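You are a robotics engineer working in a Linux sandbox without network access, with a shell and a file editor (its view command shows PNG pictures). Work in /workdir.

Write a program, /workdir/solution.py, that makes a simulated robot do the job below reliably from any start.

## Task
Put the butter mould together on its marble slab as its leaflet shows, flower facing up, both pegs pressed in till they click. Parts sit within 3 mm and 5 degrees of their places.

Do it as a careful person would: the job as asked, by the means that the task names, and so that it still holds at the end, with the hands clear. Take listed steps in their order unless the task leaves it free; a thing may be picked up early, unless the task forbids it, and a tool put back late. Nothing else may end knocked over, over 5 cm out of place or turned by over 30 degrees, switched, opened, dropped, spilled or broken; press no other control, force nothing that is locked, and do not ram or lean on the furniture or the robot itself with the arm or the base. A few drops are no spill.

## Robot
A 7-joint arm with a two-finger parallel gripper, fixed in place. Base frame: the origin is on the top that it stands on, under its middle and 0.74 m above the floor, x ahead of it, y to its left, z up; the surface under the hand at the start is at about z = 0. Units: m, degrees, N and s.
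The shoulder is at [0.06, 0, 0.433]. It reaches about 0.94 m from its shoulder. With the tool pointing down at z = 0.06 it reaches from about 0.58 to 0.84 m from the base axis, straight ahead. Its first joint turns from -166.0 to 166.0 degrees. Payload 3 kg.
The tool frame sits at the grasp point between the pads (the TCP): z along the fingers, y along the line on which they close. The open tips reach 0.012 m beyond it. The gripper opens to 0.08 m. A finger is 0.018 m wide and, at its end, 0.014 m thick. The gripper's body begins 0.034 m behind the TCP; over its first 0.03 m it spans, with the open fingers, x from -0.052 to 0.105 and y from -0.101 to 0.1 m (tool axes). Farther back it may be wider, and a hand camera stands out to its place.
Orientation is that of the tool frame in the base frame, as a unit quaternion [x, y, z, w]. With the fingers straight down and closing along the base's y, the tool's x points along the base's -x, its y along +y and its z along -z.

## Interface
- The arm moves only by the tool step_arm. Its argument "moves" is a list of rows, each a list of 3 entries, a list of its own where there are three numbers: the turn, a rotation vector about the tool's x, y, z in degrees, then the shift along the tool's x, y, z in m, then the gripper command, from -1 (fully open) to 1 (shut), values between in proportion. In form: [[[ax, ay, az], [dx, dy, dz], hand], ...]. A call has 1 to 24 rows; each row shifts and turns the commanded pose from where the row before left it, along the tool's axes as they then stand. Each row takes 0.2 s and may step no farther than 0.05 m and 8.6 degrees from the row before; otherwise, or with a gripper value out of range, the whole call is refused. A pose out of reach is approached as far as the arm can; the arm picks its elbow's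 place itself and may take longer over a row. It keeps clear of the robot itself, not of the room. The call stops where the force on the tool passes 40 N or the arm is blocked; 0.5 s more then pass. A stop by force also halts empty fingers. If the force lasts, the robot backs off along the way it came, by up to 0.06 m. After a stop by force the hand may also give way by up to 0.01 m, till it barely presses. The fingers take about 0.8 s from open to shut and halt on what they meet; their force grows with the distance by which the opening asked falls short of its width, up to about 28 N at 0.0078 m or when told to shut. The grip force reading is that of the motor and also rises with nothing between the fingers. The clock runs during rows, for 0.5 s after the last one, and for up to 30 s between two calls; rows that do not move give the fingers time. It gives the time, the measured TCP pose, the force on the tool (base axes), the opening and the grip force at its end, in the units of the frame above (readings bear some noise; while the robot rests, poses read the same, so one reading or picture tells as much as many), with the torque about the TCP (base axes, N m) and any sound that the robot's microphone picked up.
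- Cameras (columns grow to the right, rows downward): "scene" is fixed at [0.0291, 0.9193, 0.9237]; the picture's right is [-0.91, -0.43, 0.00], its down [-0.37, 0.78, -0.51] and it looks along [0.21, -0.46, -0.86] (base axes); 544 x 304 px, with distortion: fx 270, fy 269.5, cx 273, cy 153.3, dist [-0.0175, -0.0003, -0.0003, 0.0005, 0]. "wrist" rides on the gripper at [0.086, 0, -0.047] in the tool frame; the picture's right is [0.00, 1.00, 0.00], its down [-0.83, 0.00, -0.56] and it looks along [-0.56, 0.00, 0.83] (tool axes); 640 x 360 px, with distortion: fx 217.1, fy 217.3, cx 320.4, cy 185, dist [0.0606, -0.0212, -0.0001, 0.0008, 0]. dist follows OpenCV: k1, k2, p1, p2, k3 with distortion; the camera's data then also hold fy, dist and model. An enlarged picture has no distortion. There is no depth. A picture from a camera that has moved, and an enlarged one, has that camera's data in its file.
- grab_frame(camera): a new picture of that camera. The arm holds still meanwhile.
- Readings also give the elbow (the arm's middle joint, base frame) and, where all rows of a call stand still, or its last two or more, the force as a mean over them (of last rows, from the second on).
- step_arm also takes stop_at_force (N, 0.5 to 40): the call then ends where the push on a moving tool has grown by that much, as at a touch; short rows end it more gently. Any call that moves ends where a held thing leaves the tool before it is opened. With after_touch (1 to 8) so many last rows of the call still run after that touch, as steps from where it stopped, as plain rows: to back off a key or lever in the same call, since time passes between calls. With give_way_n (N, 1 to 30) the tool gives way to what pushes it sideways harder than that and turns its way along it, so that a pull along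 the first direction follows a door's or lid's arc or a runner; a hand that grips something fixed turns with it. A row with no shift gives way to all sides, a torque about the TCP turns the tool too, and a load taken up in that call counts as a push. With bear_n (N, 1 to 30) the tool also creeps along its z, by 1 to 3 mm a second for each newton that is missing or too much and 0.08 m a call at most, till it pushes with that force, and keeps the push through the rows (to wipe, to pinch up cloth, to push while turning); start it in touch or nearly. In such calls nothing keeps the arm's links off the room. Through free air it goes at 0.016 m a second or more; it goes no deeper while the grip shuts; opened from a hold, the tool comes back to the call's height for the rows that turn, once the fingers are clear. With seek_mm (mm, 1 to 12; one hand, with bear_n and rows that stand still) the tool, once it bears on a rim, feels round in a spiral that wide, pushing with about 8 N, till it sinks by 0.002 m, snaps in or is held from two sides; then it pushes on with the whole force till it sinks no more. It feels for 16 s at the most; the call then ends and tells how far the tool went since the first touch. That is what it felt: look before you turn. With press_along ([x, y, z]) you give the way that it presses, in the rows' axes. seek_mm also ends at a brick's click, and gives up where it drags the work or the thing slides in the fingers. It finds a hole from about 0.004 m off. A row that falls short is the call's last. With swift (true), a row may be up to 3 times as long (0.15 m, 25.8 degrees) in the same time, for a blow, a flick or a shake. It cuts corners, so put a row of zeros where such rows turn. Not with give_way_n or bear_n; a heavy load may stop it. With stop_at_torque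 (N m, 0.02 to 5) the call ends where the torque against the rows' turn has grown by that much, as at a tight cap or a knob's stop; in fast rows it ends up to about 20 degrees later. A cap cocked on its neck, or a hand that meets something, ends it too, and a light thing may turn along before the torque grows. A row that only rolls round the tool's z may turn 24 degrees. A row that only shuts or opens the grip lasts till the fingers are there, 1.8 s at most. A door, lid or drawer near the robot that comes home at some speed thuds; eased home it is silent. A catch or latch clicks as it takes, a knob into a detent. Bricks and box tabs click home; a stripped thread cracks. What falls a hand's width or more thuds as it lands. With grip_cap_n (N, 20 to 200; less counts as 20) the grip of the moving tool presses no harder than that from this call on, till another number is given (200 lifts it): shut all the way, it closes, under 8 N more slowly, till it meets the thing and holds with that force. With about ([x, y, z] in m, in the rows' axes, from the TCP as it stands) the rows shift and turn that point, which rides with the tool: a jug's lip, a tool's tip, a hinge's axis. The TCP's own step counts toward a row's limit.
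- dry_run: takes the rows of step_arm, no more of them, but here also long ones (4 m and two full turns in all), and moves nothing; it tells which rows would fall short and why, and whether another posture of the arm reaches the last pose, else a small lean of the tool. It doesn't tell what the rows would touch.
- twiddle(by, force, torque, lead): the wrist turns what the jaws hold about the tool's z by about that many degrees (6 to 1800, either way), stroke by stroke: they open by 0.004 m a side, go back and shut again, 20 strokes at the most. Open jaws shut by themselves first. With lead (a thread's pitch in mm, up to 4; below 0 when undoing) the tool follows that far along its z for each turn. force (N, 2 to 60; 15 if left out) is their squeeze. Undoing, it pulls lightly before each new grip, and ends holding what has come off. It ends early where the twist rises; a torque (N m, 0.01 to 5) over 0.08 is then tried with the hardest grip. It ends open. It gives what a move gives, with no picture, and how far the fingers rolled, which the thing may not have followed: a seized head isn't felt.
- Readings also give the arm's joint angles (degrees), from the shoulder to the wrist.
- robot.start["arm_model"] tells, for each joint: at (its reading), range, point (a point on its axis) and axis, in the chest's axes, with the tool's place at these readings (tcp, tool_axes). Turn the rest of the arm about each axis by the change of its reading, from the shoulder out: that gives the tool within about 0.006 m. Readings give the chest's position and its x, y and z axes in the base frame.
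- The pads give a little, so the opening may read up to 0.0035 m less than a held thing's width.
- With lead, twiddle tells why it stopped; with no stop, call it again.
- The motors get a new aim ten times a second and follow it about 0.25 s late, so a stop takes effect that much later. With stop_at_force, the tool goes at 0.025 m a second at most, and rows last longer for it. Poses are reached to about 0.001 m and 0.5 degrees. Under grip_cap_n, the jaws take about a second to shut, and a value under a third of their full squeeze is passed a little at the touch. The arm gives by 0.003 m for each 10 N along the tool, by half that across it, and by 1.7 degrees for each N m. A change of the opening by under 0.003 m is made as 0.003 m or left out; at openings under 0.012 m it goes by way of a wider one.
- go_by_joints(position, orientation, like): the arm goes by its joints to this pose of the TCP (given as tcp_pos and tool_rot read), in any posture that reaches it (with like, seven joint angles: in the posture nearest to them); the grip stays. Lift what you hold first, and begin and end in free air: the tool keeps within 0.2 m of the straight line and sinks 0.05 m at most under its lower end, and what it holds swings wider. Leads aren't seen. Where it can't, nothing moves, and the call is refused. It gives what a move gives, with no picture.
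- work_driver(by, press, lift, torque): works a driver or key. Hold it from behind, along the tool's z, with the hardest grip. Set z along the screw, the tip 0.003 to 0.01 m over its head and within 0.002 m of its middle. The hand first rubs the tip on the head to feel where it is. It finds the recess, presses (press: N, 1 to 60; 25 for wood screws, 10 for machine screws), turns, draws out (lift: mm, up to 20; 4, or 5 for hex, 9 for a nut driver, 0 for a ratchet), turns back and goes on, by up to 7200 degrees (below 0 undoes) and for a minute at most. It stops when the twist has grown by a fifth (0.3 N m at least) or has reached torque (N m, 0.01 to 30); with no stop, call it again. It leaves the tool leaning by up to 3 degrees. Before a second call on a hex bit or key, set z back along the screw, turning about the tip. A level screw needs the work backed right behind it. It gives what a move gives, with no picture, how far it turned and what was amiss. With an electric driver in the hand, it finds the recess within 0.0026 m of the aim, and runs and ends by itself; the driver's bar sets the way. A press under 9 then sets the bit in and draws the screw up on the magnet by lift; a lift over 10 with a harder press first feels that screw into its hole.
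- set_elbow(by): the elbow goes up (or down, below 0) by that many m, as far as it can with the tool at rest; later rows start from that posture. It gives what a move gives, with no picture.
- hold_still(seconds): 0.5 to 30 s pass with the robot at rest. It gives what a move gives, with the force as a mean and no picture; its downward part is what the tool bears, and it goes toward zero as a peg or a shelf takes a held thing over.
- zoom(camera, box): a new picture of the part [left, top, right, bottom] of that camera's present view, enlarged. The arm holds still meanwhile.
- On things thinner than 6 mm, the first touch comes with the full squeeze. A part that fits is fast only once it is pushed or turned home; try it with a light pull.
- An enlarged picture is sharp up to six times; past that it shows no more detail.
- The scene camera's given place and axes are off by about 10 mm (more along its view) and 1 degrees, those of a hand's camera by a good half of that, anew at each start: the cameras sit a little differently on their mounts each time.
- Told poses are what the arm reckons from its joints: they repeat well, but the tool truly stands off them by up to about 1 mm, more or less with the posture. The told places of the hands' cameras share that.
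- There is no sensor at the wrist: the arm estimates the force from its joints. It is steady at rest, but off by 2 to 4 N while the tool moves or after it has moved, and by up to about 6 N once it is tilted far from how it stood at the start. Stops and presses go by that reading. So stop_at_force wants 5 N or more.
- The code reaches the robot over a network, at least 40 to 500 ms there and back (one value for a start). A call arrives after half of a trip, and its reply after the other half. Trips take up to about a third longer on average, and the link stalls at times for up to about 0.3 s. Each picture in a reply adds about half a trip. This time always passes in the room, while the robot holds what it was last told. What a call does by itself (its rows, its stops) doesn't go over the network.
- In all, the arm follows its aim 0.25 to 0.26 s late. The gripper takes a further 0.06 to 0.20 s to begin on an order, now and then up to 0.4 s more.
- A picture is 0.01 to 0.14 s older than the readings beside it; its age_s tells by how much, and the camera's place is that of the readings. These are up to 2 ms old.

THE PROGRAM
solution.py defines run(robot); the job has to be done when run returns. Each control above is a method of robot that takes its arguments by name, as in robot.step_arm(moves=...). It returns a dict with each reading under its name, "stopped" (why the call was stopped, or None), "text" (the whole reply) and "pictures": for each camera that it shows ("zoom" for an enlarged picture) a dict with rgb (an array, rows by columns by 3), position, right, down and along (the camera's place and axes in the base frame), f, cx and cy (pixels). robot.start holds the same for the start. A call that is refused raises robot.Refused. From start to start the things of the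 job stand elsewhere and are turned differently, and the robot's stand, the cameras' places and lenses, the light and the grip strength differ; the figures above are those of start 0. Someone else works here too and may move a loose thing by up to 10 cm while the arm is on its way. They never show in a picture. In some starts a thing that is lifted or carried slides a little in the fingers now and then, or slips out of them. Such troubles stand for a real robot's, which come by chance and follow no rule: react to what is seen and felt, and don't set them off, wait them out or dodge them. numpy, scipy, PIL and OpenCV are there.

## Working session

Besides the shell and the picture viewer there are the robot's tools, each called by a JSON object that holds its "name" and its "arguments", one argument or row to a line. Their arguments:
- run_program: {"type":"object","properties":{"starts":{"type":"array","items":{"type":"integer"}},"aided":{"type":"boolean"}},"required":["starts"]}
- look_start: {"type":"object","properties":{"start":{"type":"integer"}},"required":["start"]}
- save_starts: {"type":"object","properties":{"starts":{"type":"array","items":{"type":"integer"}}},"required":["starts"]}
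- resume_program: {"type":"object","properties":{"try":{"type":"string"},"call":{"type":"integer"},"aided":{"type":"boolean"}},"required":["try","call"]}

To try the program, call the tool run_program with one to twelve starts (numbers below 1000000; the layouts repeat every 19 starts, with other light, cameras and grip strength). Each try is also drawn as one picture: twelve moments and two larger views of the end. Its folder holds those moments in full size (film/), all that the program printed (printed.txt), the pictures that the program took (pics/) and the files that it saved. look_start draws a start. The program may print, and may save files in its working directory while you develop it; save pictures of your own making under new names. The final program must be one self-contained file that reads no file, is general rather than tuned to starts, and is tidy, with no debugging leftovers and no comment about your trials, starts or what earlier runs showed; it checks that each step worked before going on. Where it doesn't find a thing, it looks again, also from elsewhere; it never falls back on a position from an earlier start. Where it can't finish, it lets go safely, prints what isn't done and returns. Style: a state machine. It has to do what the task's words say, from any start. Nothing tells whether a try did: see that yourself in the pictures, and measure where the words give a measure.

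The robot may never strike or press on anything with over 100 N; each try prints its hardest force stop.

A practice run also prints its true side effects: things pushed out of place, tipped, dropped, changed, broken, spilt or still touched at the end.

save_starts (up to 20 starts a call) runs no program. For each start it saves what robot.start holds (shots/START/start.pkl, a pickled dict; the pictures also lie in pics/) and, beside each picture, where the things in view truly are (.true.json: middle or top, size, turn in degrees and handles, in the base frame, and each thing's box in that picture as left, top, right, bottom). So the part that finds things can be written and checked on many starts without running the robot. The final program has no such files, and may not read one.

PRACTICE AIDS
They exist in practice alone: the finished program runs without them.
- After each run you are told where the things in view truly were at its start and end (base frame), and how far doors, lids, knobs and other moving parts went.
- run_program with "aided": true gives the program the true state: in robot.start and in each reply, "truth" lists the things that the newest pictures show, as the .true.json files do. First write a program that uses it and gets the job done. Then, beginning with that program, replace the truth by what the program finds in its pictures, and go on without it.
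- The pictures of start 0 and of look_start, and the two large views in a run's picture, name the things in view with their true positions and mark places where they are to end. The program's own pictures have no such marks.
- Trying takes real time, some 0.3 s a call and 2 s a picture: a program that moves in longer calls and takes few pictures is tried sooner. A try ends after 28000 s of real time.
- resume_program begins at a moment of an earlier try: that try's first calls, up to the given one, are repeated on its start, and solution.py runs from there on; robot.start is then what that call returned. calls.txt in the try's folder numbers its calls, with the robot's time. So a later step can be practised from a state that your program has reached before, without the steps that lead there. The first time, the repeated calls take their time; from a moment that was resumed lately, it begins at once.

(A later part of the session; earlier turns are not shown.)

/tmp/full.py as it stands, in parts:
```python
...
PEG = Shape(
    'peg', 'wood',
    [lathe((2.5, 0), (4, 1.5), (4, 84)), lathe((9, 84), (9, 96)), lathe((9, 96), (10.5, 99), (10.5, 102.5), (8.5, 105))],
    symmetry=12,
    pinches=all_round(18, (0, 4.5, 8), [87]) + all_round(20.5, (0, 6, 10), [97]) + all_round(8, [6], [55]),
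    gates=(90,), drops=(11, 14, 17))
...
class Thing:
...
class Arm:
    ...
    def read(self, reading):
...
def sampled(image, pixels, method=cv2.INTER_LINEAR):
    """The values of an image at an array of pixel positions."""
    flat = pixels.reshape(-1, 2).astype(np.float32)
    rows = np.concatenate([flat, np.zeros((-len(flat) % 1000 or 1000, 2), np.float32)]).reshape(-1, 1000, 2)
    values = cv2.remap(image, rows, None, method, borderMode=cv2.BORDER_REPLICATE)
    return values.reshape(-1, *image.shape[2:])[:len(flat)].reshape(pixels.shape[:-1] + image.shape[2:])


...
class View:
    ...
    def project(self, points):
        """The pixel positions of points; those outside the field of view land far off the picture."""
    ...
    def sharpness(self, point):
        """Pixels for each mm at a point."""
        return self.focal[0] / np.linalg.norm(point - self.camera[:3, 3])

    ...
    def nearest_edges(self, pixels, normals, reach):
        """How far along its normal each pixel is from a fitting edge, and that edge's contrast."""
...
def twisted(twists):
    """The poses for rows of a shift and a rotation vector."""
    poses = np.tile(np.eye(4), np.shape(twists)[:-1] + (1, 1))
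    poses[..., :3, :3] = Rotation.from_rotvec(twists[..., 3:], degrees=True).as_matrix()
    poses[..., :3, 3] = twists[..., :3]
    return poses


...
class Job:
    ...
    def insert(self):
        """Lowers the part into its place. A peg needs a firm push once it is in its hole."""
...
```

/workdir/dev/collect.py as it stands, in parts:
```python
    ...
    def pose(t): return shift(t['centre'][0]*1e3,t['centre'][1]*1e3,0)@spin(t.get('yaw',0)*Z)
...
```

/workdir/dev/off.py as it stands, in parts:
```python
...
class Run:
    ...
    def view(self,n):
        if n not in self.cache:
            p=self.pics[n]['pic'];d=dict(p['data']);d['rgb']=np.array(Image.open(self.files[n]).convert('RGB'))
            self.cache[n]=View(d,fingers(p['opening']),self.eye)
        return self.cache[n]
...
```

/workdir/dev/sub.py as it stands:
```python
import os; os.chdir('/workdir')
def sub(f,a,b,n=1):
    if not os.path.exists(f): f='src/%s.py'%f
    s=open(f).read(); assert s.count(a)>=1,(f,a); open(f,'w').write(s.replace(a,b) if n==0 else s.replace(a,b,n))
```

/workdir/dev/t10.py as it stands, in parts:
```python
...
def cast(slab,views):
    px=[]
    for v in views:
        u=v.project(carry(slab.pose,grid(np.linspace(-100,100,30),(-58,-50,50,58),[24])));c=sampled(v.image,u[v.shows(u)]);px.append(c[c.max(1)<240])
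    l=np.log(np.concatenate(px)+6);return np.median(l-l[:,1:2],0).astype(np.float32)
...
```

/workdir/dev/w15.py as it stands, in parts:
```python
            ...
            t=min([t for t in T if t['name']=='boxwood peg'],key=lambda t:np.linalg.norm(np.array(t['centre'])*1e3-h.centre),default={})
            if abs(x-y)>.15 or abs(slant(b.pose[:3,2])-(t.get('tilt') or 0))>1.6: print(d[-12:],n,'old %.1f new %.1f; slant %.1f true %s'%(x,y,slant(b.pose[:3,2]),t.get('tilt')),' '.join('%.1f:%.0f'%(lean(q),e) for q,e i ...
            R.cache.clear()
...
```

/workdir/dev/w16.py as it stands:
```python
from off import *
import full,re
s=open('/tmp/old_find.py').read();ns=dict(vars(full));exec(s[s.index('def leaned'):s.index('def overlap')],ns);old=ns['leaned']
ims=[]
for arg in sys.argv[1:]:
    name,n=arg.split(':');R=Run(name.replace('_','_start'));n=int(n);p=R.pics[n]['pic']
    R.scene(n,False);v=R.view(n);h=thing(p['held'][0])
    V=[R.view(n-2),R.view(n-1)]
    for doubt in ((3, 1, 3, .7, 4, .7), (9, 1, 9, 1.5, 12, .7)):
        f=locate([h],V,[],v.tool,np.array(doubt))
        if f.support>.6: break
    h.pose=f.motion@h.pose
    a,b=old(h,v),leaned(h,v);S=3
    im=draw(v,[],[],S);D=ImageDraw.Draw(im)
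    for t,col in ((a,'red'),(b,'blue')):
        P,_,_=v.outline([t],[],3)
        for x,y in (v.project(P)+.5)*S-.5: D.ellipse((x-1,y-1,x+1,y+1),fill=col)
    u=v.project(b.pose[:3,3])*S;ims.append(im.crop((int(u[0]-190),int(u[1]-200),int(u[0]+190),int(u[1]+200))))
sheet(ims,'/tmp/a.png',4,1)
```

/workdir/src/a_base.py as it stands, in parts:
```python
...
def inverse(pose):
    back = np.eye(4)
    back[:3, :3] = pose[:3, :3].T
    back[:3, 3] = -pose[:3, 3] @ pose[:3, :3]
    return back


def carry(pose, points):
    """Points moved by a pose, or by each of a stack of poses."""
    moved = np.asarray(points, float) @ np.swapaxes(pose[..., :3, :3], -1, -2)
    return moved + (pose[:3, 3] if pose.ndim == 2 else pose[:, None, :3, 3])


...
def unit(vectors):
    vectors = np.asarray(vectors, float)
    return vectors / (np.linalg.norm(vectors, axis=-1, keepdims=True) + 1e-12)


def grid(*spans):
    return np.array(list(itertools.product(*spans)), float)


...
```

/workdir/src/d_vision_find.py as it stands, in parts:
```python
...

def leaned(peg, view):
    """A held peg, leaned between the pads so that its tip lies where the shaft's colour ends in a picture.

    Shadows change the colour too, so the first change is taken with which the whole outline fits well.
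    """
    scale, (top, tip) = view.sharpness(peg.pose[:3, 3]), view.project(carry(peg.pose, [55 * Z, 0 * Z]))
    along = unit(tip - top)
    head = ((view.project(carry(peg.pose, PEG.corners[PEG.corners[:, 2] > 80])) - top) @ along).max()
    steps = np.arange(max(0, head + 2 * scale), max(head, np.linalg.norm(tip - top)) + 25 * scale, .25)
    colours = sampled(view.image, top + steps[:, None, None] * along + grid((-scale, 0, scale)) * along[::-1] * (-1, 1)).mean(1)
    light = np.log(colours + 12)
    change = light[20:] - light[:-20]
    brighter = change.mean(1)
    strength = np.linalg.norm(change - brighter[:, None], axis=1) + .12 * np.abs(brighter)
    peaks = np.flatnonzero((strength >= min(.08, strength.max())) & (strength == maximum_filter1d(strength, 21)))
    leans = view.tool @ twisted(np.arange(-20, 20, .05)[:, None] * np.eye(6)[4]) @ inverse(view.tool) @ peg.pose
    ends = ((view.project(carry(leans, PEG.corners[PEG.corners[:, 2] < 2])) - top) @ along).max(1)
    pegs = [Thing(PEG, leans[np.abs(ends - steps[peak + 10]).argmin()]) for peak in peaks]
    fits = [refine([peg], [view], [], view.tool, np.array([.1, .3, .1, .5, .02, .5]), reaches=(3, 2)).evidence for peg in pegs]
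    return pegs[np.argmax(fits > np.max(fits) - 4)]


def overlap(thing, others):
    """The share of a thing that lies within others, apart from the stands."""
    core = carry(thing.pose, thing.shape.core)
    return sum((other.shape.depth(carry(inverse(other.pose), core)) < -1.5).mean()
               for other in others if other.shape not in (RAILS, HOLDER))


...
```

View /tmp/a.png

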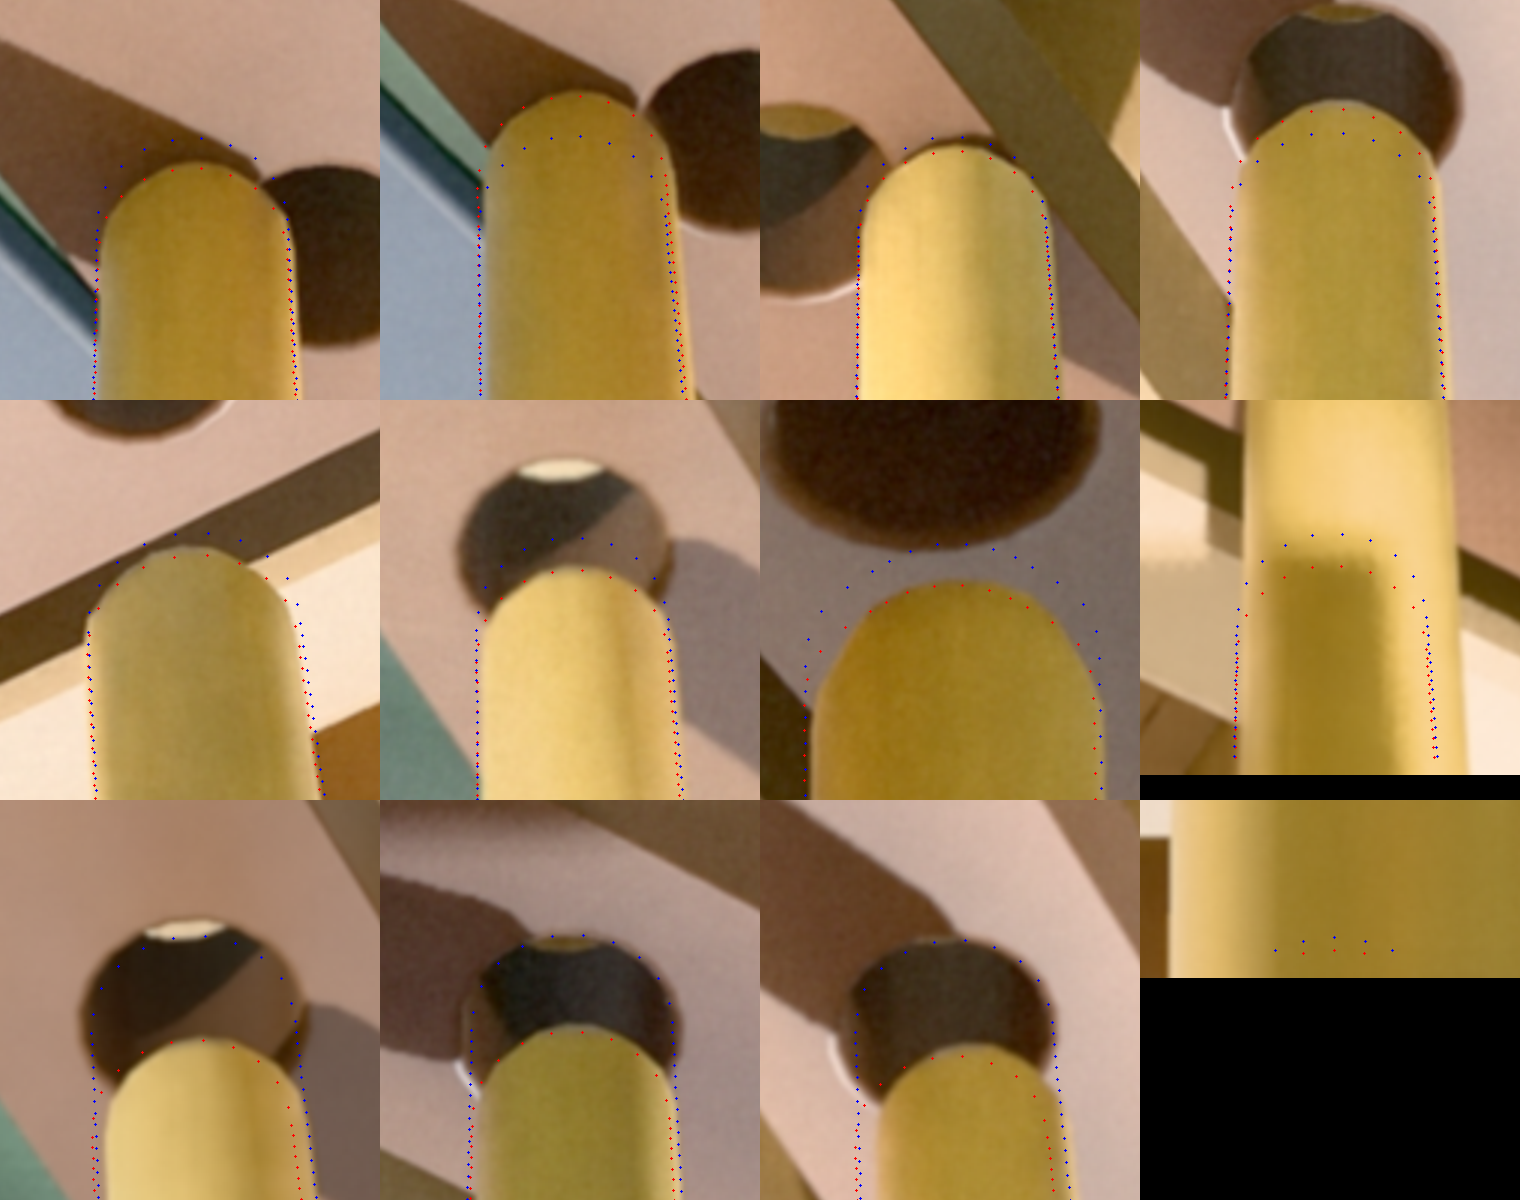

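```bash
cd /workdir; export OMP_NUM_THREADS=1; sed -n 1,150p src/d_vision.py
```

```text
# ------------------------------------------------------------------------------------- pictures

def ramp(values, low, high):
    return np.clip((values - low) / (high - low), 0, 1)


def sampled(image, pixels, method=cv2.INTER_LINEAR):
    """The values of an image at an array of pixel positions."""
    flat = pixels.reshape(-1, 2).astype(np.float32)
    rows = np.concatenate([flat, np.zeros((-len(flat) % 1000 or 1000, 2), np.float32)]).reshape(-1, 1000, 2)
    values = cv2.remap(image, rows, None, method, borderMode=cv2.BORDER_REPLICATE)
    return values.reshape(-1, *image.shape[2:])[:len(flat)].reshape(pixels.shape[:-1] + image.shape[2:])


def hidden(points, lens, bodies):
    """Which points are hidden from the lens by convex bodies, given as stacks of planes."""
    covered = np.zeros(len(points), bool)
    for planes in bodies:
        at_point = np.moveaxis(planes[..., :3] @ points.T, -1, 0) + planes[..., 3] + .08
        at_lens = planes[..., :3] @ lens + planes[..., 3] + .08
        crossing = at_point / np.where(at_point == at_lens, 1e-9, at_point - at_lens)
        enters = np.where(at_point > 0, np.where(at_lens < 0, crossing, 1), 0).max(-1)
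        leaves = np.where(at_lens > 0, np.where(at_point < 0, crossing, 0), 1).min(-1)
        covered |= (enters < leaves).any(1)
    return covered


def octants(normals):
    """Which of eight directions the edges with these normals have in a picture."""
    return np.round(np.degrees(np.arctan2(normals[:, 1], normals[:, 0])) / 22.5).astype(int) % 8


HUES = {'wood': (-58, 50), 'green': (-148, 28), 'blue': (122, 38)}


class Eye:
    """What is learnt about the hand's camera: where it truly sits in its told frame, and its colour cast."""

    def __init__(self):
        self.mount, self.cast = np.eye(4), np.zeros(3, np.float32)

    def calibrate(self, slab, views, others, reaches):
        """Fits the mount together with the slab's pose, and takes the marble as white; tells how well it fits."""
        fit = refine([slab], views, others, shift(*slab.centre), np.array([6, 6, .4, .05, .05, 3]), reaches=reaches, calibrate=True)
        slab.pose, self.mount = fit.motion @ slab.pose, self.mount @ fit.mount
        rim = carry(slab.pose, grid(np.linspace(-100, 100, 30), both_ways(48, 58), [24]))
        colours = np.concatenate([sampled(view.image, view.project(rim))[view.shows(view.project(rim))] for view in views])
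        light = np.log(colours[colours.max(1) <= max(240, np.quantile(colours.max(1), .1))] + 6)
        self.cast = np.median(light - light[:, 1:2], 0).astype(np.float32)
        return fit.support


class View:
    """A picture of the hand's camera; some boxes that ride with the tool are in its way."""

    def __init__(self, picture, in_the_way, eye):
        self.image = cv2.GaussianBlur(picture['rgb'].astype(np.float32), (0, 0), .7)
        self.told, self.eye = camera_pose(picture), eye
        self.tool = self.told @ inverse(CAMERA_IN_TOOL)
        self.focal = np.array([picture['f'], picture.get('fy', picture['f'])])
        self.middle = np.array([picture['cx'], picture['cy']])
        self.distortion = picture.get('dist', np.zeros(5))
        self.size = np.array(self.image.shape[1::-1])
        self.hand = Boxes(self.tool @ in_the_way.poses, in_the_way.halves + 1.5 * X)
        self.spreads, self.taken = {}, np.zeros(self.image.shape[:2], np.uint8)

    @property
    def camera(self):
        return self.told @ self.eye.mount

    def project(self, points):
        """The pixel positions of points; those outside the field of view land far off the picture."""
        local = carry(inverse(self.camera), points)
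        x, y = np.moveaxis(local[..., :2] / np.maximum(local[..., 2:], 1e-3), -1, 0)
        k1, k2, p1, p2, k3 = self.distortion
        r = np.minimum(x * x + y * y, 3.3)
        radial = 1 + r * (k1 + r * (k2 + r * k3))
        bent = np.stack([x * radial + 2 * p1 * x * y + p2 * (r + 2 * x * x),
                         y * radial + 2 * p2 * x * y + p1 * (r + 2 * y * y)], -1)
        return np.where(r[..., None] < 3.3, self.focal * bent + self.middle, -1e4)

    def shows(self, pixels, border=3):
        return ((pixels >= border) & (pixels < self.size - 1 - border)).all(-1)

    def box_round(self, points, tool):
        """The part of such a picture that would show these points with the tool at another pose."""
        pixels = np.clip(self.project(carry(self.tool @ inverse(tool), points)), 0, self.size)
        half = self.size / 2 * np.clip((np.ptp(pixels, axis=0) / self.size).max() + .04, 1 / 6, 1)
        middle = np.clip((pixels.min(0) + pixels.max(0)) / 2, half, self.size - half)
        return [int(edge) for edge in (*(middle - half), *(middle + half))]

    def sharpness(self, point):
        """Pixels for each mm at a point."""
        return self.focal[0] / np.linalg.norm(point - self.camera[:3, 3])

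    def colour(self, kind):
        """How well each pixel fits a kind of surface, from 0 to 1, and how far that can be trusted."""
        light = np.log(self.image + 6) - self.eye.cast
        red, blue = light[..., 0] - light[..., 1], light[..., 2] - light[..., 1]
        chroma, hue = np.hypot(red, blue), np.degrees(np.arctan2(blue, red))
        fits = {name: ramp(chroma, .06, .13) * ramp(np.abs(wrapped(hue - middle)), width + 6, width - 6)
                for name, (middle, width) in HUES.items()}
        fits['white'] = ramp(chroma, .22, .15) * ramp(light[..., 1], 3.4, 3.8)
        glare = ramp(chroma, .14, .08) * ramp(self.image.max(2), 190, 220)
        masked = np.maximum(glare, fits['wood'] * (kind in ('white', 'blue')))
        return fits[kind], self.unblocked * (1 - .9 * masked * (1 - fits[kind]))

    def clear_of(self, boxes):
        """Which pixels show none of these boxes."""
        free = np.ones(self.image.shape[:2], np.float32)
        for pose, half in zip(boxes.poses, boxes.halves):
            pixels = self.project(carry(pose, (half + 1) * grid(*[np.linspace(-1, 1, 5)] * 3)))
            pixels = pixels[pixels[:, 0] > -1e4].astype(np.int32)
            if len(pixels):
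                cv2.fillConvexPoly(free, cv2.convexHull(pixels), 0)
        return free

    @cached_property
    def unblocked(self):
        return self.clear_of(self.hand)

    @property
    def ground(self):
        """For each pixel of an enlarged picture, the point at the table's height that it shows."""
        slopes = (np.dstack(np.meshgrid(*map(np.arange, self.size))) - self.middle) / self.focal
        rays = slopes @ self.camera[:3, :2].T + self.camera[:3, 2]
        return self.camera[:3, 3] - rays * self.camera[2, 3] / np.minimum(rays[..., 2:], -1e-3)

    def beyond(self, known):
        """The same picture, but edges that these things account for no longer count; each octant has a bit for that."""
        view = copy(self)
        points, normals, _ = self.outline(known, [], 1)
        marks, (columns, rows) = np.zeros((8, *self.taken.shape), np.uint8), self.project(points).round().astype(int).T
        marks[(octants(normals) + [[-1], [0], [1]]) % 8, rows, columns] = 1
        view.taken = self.taken | sum(cv2.dilate(layer, np.ones((5, 5))) << bit for bit, layer in enumerate(marks))
        return view

    def spread_edges(self, radius):
        """Maps of how near an edge is, for eight directions."""
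        radius = min((1, 2, 3, 5, 8), key=lambda step: abs(step - radius))
        if radius not in self.spreads:
            scale, maps = 1 / 8 / (self.image.mean(2, keepdims=True) + 25), []
            right, down = (cv2.Sobel(self.image, -1, *order) * scale for order in ((1, 0), (0, 1)))
            slopes = [np.linalg.norm(x * right + y * down, axis=2) for x, y, _ in (towards(22.5 * i).tolist() for i in range(8))]
            for across, along in zip(slopes, slopes[4:] + slopes[:4]):
                strength = np.maximum(0, across - 2 * along - .008)
                strength = cv2.dilate(255 * strength / (strength + .03), np.ones((radius | 1,) * 2))
                maps.append(cv2.GaussianBlur(strength, (0, 0), .6 * radius).astype(np.uint8))
```

```bash
cd /workdir; export OMP_NUM_THREADS=1; sed -i '/maximum_filter1d$/d' src/a_base.py; python - <<'E'
s=open('src/d_vision_find.py').read()
a,b=s.index('def leaned'),s.index('def overlap')
s=s[:a]+'''def shaft_goes_on(view, pixel, axes):
    """Whether a peg's shaft has the same hue and sides beyond a pixel as before it; the axes are a mm along and across."""
    before, beyond = (np.log(sampled(view.image, pixel + grid(steps, (-1, 0, 1)) @ axes).mean(0) + 6) for steps in ((-3, -2), (2, 3)))
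    tints = [unit(light[::2] - light[1] - view.eye.cast[::2]) for light in (before, beyond)]
    sides = pixel + grid((-4, -3, -2, 2, 3, 4), (-4, 4)) @ axes
    places, contrasts = view.nearest_edges(sides, np.tile(unit(axes[1]), (12, 1)), 1.2 * np.linalg.norm(axes[1]))
    in_line = (np.abs(places.reshape(6, 2) - np.median(places.reshape(6, 2)[:3], 0)) < 2.5) & (contrasts.reshape(6, 2) > .015)
    return tints[0] @ tints[1] > .94 and in_line[3:].sum() > 3


def leaned(peg, view):
    """A held peg, leaned between the pads so that its tip lies at the first change of colour that is not just a shadow."""
    scale, (top, tip) = view.sharpness(peg.pose[:3, 3]), view.project(carry(peg.pose, [55 * Z, 0 * Z]))
    along = unit(tip - top)
    axes = scale * np.array([along, along[::-1] * (-1, 1)])
    head = ((view.project(carry(peg.pose, PEG.corners[PEG.corners[:, 2] > 80])) - top) @ along).max()
    steps = np.arange(max(0, head + 2 * scale), max(head, np.linalg.norm(tip - top)) + 25 * scale, .25)
    pixels = top + steps[:, None] * along
    light = np.log(sampled(view.image, pixels[:, None] + grid((-1, 0, 1)) * axes[1]).mean(1) + 12)
    change = light[20:] - light[:-20]
    brighter = change.mean(1)
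    strength = np.linalg.norm(change - brighter[:, None], axis=1) + .12 * np.abs(brighter)
    peaks = 11 + np.flatnonzero((strength[:-2] > min(.12, .6 * strength.max())) & (strength[:-2] >= strength[2:]))
    end = next((steps[peak] for peak in peaks if not shaft_goes_on(view, pixels[peak], axes)), None)
    if end is None:
        return peg
    leans = view.tool @ twisted(np.arange(-20, 20, .05)[:, None] * np.eye(6)[4]) @ inverse(view.tool) @ peg.pose
    ends = ((view.project(carry(leans, PEG.corners[PEG.corners[:, 2] < 2])) - top) @ along).max(1)
    return Thing(PEG, leans[np.abs(ends - end).argmin()])


'''+s[b:]
open('src/d_vision_find.py','w').write(s)
E
cd dev; sed -i "s/,' '.join('%.1f:%.0f'%(lean(q),e) for q,e in EV)//" w15.py; (python w15.py 028 034 > /tmp/r0.txt 2>&1 &); sleep 4; python w15.py 035; sleep 45; cat /tmp/r0.txt
```

```text
035_start110 306 old -5.4 new -0.0; slant 1.2 true 1
035_start110 314 old -10.6 new -3.2; slant 0.4 true 0
/035_start81 319 old -18.6 new -18.6; slant 18.7 true 0
/035_start81 324 old -0.6 new -0.6; slant 16.6 true 19
/035_start89 337 old -14.1 new 0.1; slant 0.9 true 1
/035_start89 350 old -17.3 new 0.7; slant 1.0 true 1
/035_start89 363 old -18.2 new 0.3; slant 1.1 true 1
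/035_start89 377 old -16.4 new 0.1; slant 0.6 true 1
/035_start91 289 old -11.1 new -0.0; slant 0.1 true 0
/035_start91 295 old -11.1 new -0.0; slant 11.0 true 11
/035_start91 300 old -10.6 new 0.5; slant 10.9 true 11
/035_start91 305 old -8.0 new 3.3; slant 10.9 true 12
/035_start91 309 old -5.7 new -5.6; slant 1.0 true 12
/035_start91 313 old -9.2 new 2.0; slant 11.2 true 11
75 -0.03200000000000003 [ 0.   11.1  18.13]
/028_start57 427 old -2.6 new -2.6; slant 2.5 true 0
/028_start67 266 old 0.2 new 1.6; slant 2.0 true 1
/028_start68 229 old -0.1 new 0.2; slant 0.8 true 1
/034_start83 350 old -0.3 new -0.2; slant 1.1 true 1
/034_start85 300 old -0.2 new 0.1; slant 0.2 true 1
```

```bash
cd /workdir/dev; export OMP_NUM_THREADS=1; python w16.py 028_67:266 028_57:427 035_110:314 028_68:229 034_85:300 035_89:357 035_89:344 035_110:321
```

```text
(no output)
```

View /tmp/a.png

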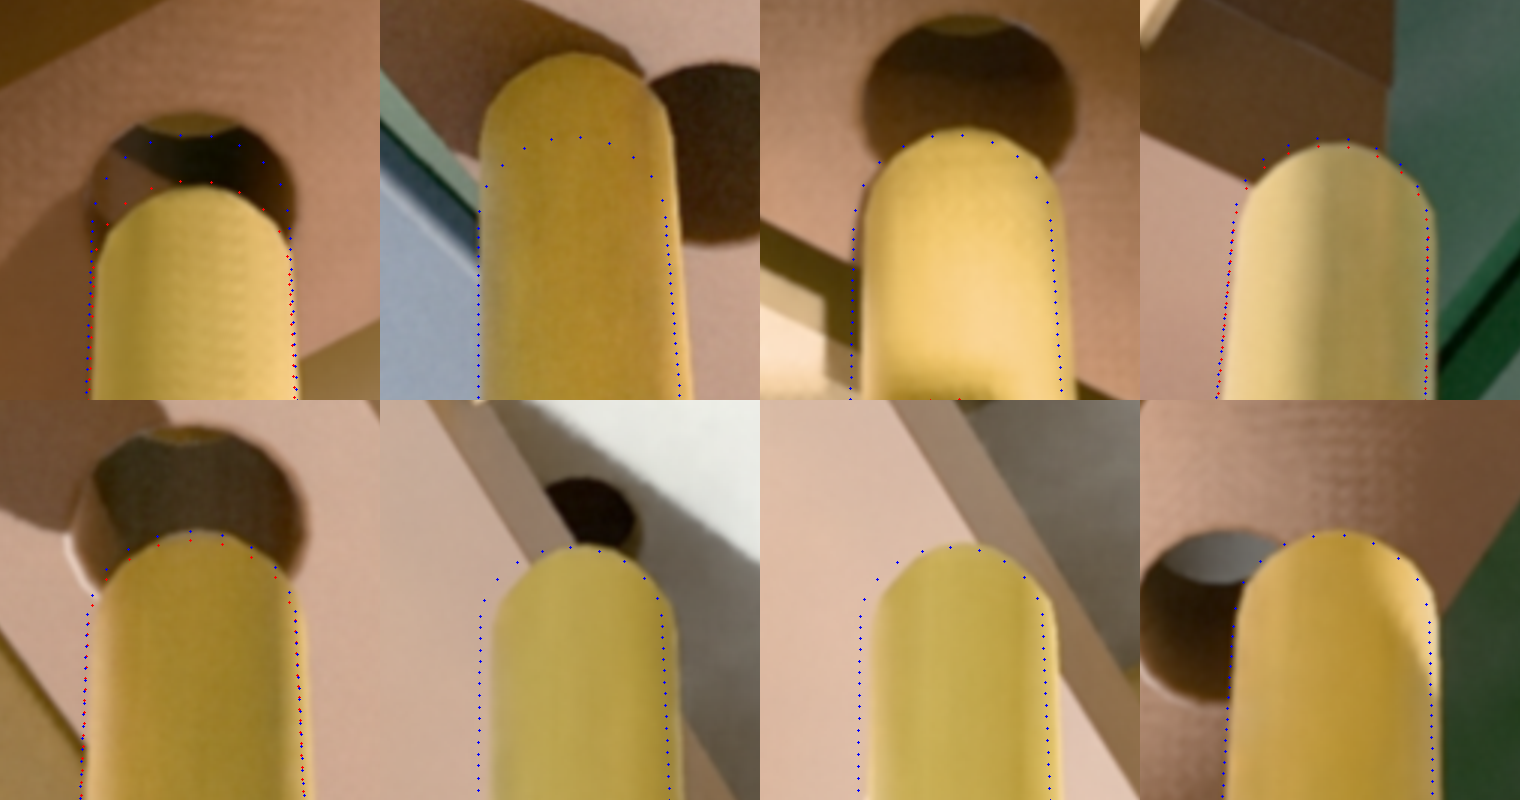

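```bash
cd /workdir; export OMP_NUM_THREADS=1; python - <<'E'
import sys; sys.path.insert(0,'dev')
from sub import sub
sub('d_vision_find',"    return tints[0] @ tints[1] > .94 and in_line[3:].sum() > 3","    return tints[0] @ tints[1] > .94 and beyond[1] > before[1] - .7 and in_line[3:].sum() > 3")
E
cd dev; (python w15.py 028 034 > /tmp/r0.txt 2>&1 &); sleep 4; python w15.py 035; sleep 45; cat /tmp/r0.txt; grep -n "#388\|#405\|#387\|#386" ../runs/035_start89/log.txt | cut -c1-400; grep -E "^ *(38[5-9]|40[2-5])\b" ../runs/035_start89/calls.txt | cut -c1-300; ls ../runs/035_start89 ../data/035_start89 | head -20; cat ../src/e_route.py
```

```text
035_start110 306 old -5.4 new -0.0; slant 1.2 true 1
035_start110 314 old -10.6 new -3.2; slant 0.4 true 0
/035_start81 319 old -18.6 new -18.6; slant 18.7 true 0
/035_start81 324 old -0.6 new -0.6; slant 16.6 true 19
/035_start89 337 old -14.1 new 0.1; slant 0.9 true 1
/035_start89 350 old -17.3 new 0.7; slant 1.0 true 1
/035_start89 363 old -18.2 new 0.3; slant 1.1 true 1
/035_start89 377 old -16.4 new 0.1; slant 0.6 true 1
/035_start91 289 old -11.1 new -0.0; slant 0.1 true 0
/035_start91 295 old -11.1 new -0.0; slant 11.0 true 11
/035_start91 300 old -10.6 new 0.5; slant 10.9 true 11
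/035_start91 305 old -8.0 new 3.3; slant 10.9 true 12
/035_start91 309 old -5.7 new -5.6; slant 1.0 true 12
/035_start91 313 old -9.2 new 2.0; slant 11.2 true 11
75 -0.030666666666666665 [ 0.   11.1  18.13]
/028_start57 427 old -2.6 new -2.6; slant 2.5 true 0
143 0.0 [0. 0. 0.]
307:   #388 step_arm stopped=stopped in row 3: the force on the tool passed its limit at 42 N (the readings are from after the stop); the commanded pose is now the measured one heard=None f=[0.1, 0.7, -2.0] tcp=[382.3 -36.1 102.9] w=9.9 q=[  3.  22.  -4. 150. -35.  36. -12.]
309:INSPECT #388 t=912 real=3513
330:   #405 step_arm stopped=stopped in row 4: the force on the tool passed its limit at 51 N (the readings are from after the stop); the commanded pose is now the measured one heard=None f=[1.1, -0.2, -2.5] tcp=[381.5 -43.6 107.7] w=9.9 q=[  6.  27.  -2. 141. -33.  54. -11.]
332:INSPECT #405 t=972 real=3724
385 910.5 s go_by_joints
386 911.8 s step_arm
387 913.0 s step_arm
388 914.8 s go_by_joints
389 915.3 s zoom
402 970.6 s go_by_joints
403 972.1 s step_arm
404 973.3 s step_arm
405 975.5 s go_by_joints
../data/035_start89:
000_scene.png
000_wrist.png
003_wrist.png
006_wrist.png
008_wrist.png
011_wrist.png
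014_wrist.png
016_wrist.png
018_wrist.png
023_zoom.png
026_zoom.png
028_zoom.png
032_zoom.png
034_zoom.png
040_zoom.png
045_zoom.png
048_zoom.png
050_zoom.png
054_zoom.png


# --------------------------------------------------------------------------------------- routes

MARGIN = 20.
EASY_LOW, EASY_HIGH = np.array([(-150, -40, -40, 45, -140, 0, -195), (150, 80, 40, 167, 140, 140, 105)])


def arm_clearance(joints, hand, obstacles):
    links = zip((FOREARM_BOXES, WRIST_BOXES, hand), link_frames(joints)[-3:])
    return np.min([boxes.clearance(frames, obstacles) for boxes, frames in links], 0)


def lifted(pose, joints, hand, obstacles, room):
    """The lowest pose straight above this one at which the hand has so much room, with its posture."""
    path, costs = glide(joints[None], 11 * GLIDE_STEP * Z)
    easy = np.isfinite(costs[:, 0]) | np.isinf(awkwardness(joints[None]))
    path = [joints, *path[:easy.cumprod().sum(), 0]]
    rises = GLIDE_STEP * np.arange(len(path))
    poses = np.array([shift(z=rise) @ pose for rise in rises])
    best = (hand.clearance(poses, obstacles, room + 1) - rises / 20).argmax()
    return poses[best], path[best]


def hops(corners, strides):
    """The postures on the way through some, such that no joint turns by more than its stride at a time."""
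    return np.concatenate([np.linspace(a, b, 1 + math.ceil((np.abs(b - a) / strides).max()))[1:]
                           for a, b in itertools.pairwise(corners)])


def postures_above(joints, low, high, random):
    """Postures near a given one, within limits, that raise the hand by various heights without swinging it much."""
    tool, chosen = link_frames(joints[None])[-1][0], [joints]
    for rise in range(25, 250, 25):
        tries = np.clip(chosen[-1] + random.normal(0, 4, (500, 7)), low, high)
        tools = link_frames(tries)[-1]
        misses = (np.linalg.norm(tools[:, :3, 3] - tool[:3, 3] - rise * Z, axis=1) + .2 * np.abs(tries - joints).sum(1)
                  + 50 * np.linalg.norm(tools[:, :3, :3] - tool[:3, :3], axis=(1, 2)))
        chosen.append(tries[misses.argmin()])
    return np.array(chosen)


def route(first, last, hand, obstacles, random):
    """The postures of a short, low and clear way from one posture of the arm to another.

    It is the shortest path through postures strewn round the direct way. A leg is checked only when it is
    needed, and the postures at the ends of a blocked leg become less attractive.
    """
    ends = np.array([first, last])
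    tips, at_ends = link_frames(ends)[-1][:, :3, 3], arm_clearance(ends, hand, obstacles)
    least = np.minimum(at_ends - 1.5, at_ends * .45)

    def clear(joints):
        away = np.linalg.norm(link_frames(joints)[-1][:, None, :3, 3] - tips, axis=2)
        return arm_clearance(joints, hand, obstacles) >= np.minimum(MARGIN, (least + .1 * away).min(1))

    @cache
    def passable(a, b):
        return clear(hops(nodes[[a, b]], 2.5)).all()

    low, high = np.minimum(EASY_LOW, ends.min(0)), np.maximum(EASY_HIGH, ends.max(0))
    above = [postures_above(end, low, high, random) for end in ends]
    shares = random.uniform(0, 1, (160, 1))
    strewn = (1 - shares) * random.choice(above[0], 160) + shares * random.choice(above[1], 160)
    strewn += random.uniform(0, 1.5, (160, 1)) * random.normal((0, -8, 0, 0, 0, 0, 0), (10, 12, 5, 14, 10, 14, 14), (160, 7))
    strewn = np.concatenate([above[0][1:], above[1][1:], np.clip(strewn, low, high)])
    nodes = np.concatenate([ends, strewn[clear(strewn)]])
    heights = link_frames(nodes)[-1][:, 2, 3]
    costs = np.linalg.norm((nodes[:, None] - nodes) * (1, 1.5, 1, 1.5, .7, .7, .5), axis=2) + 12 + (heights[:, None] + heights) / 25
    for _ in range(400):
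        before, way = dijkstra(costs, indices=1, return_predecessors=True)[1], [0]
        while before[way[-1]] >= 0:
            way.append(before[way[-1]])
        if way[-1] != 1:
            break
        blocked = [(a, b) for a, b in itertools.pairwise(way) if not passable(min(a, b), max(a, b))]
        if not blocked:
            return hops(nodes[way], (60, 45, 60, 45, 70, 70, 150))
        for a, b in blocked:
            costs[a, b] = costs[b, a] = np.inf
            costs[[a, b]] += 12 * (np.array([[a], [b]]) > 1)
    raise NoWay('there is no clear way for the arm')


def viewpoints(target, distances, joints, hand, obstacles, random):
    """Poses from which the hand's camera sees a place from different sides, one for each distance.

    Close to the robot there are few, so there the camera may also aim beyond the place.
    """
    outward, reach = towards(azimuth(target)), np.linalg.norm((target - SHOULDER)[:2])
    aims = [target + beyond * outward for beyond in (0, 80, 160) if not beyond or reach + beyond < 410]
    chosen, sights = [], []
    for distance in distances:
        poses = []
        for aim, yaw, pitch in itertools.product(aims, np.arange(0, 360, 30) + random.uniform(0, 30), (0, 15, 30)):
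            camera = hand_pose((0, 0, 0), yaw, pitch) @ CAMERA_IN_TOOL
            if (target - aim) @ camera[:3, 1] < 10:
                poses.append(hand_pose(aim - distance * camera[:3, 2] - camera[:3, 3], yaw, pitch))
        choices = []
        for pose, room in zip(poses, hand.clearance(np.array(poses), obstacles, 40)):
            there, cost = posture(pose) if room >= 40 else (None, np.inf)
            if cost < 2.5 and arm_clearance(there, hand, obstacles)[0] > MARGIN:
                sight = np.append(unit(target - (pose @ CAMERA_IN_TOOL)[:3, 3]), .35 * pose[:3, 1])
                novelty = min((np.linalg.norm(sight - other) for other in sights), default=0)
                choices.append((min(novelty, .8) - .2 * cost - np.abs(there - joints).max() / 500 + random.uniform(0, .1), there, pose, sight))
        if choices:
            _, joints, pose, sight = max(choices, key=lambda choice: choice[0])
            chosen.append(pose)
            sights.append(sight)
    return chosen
```

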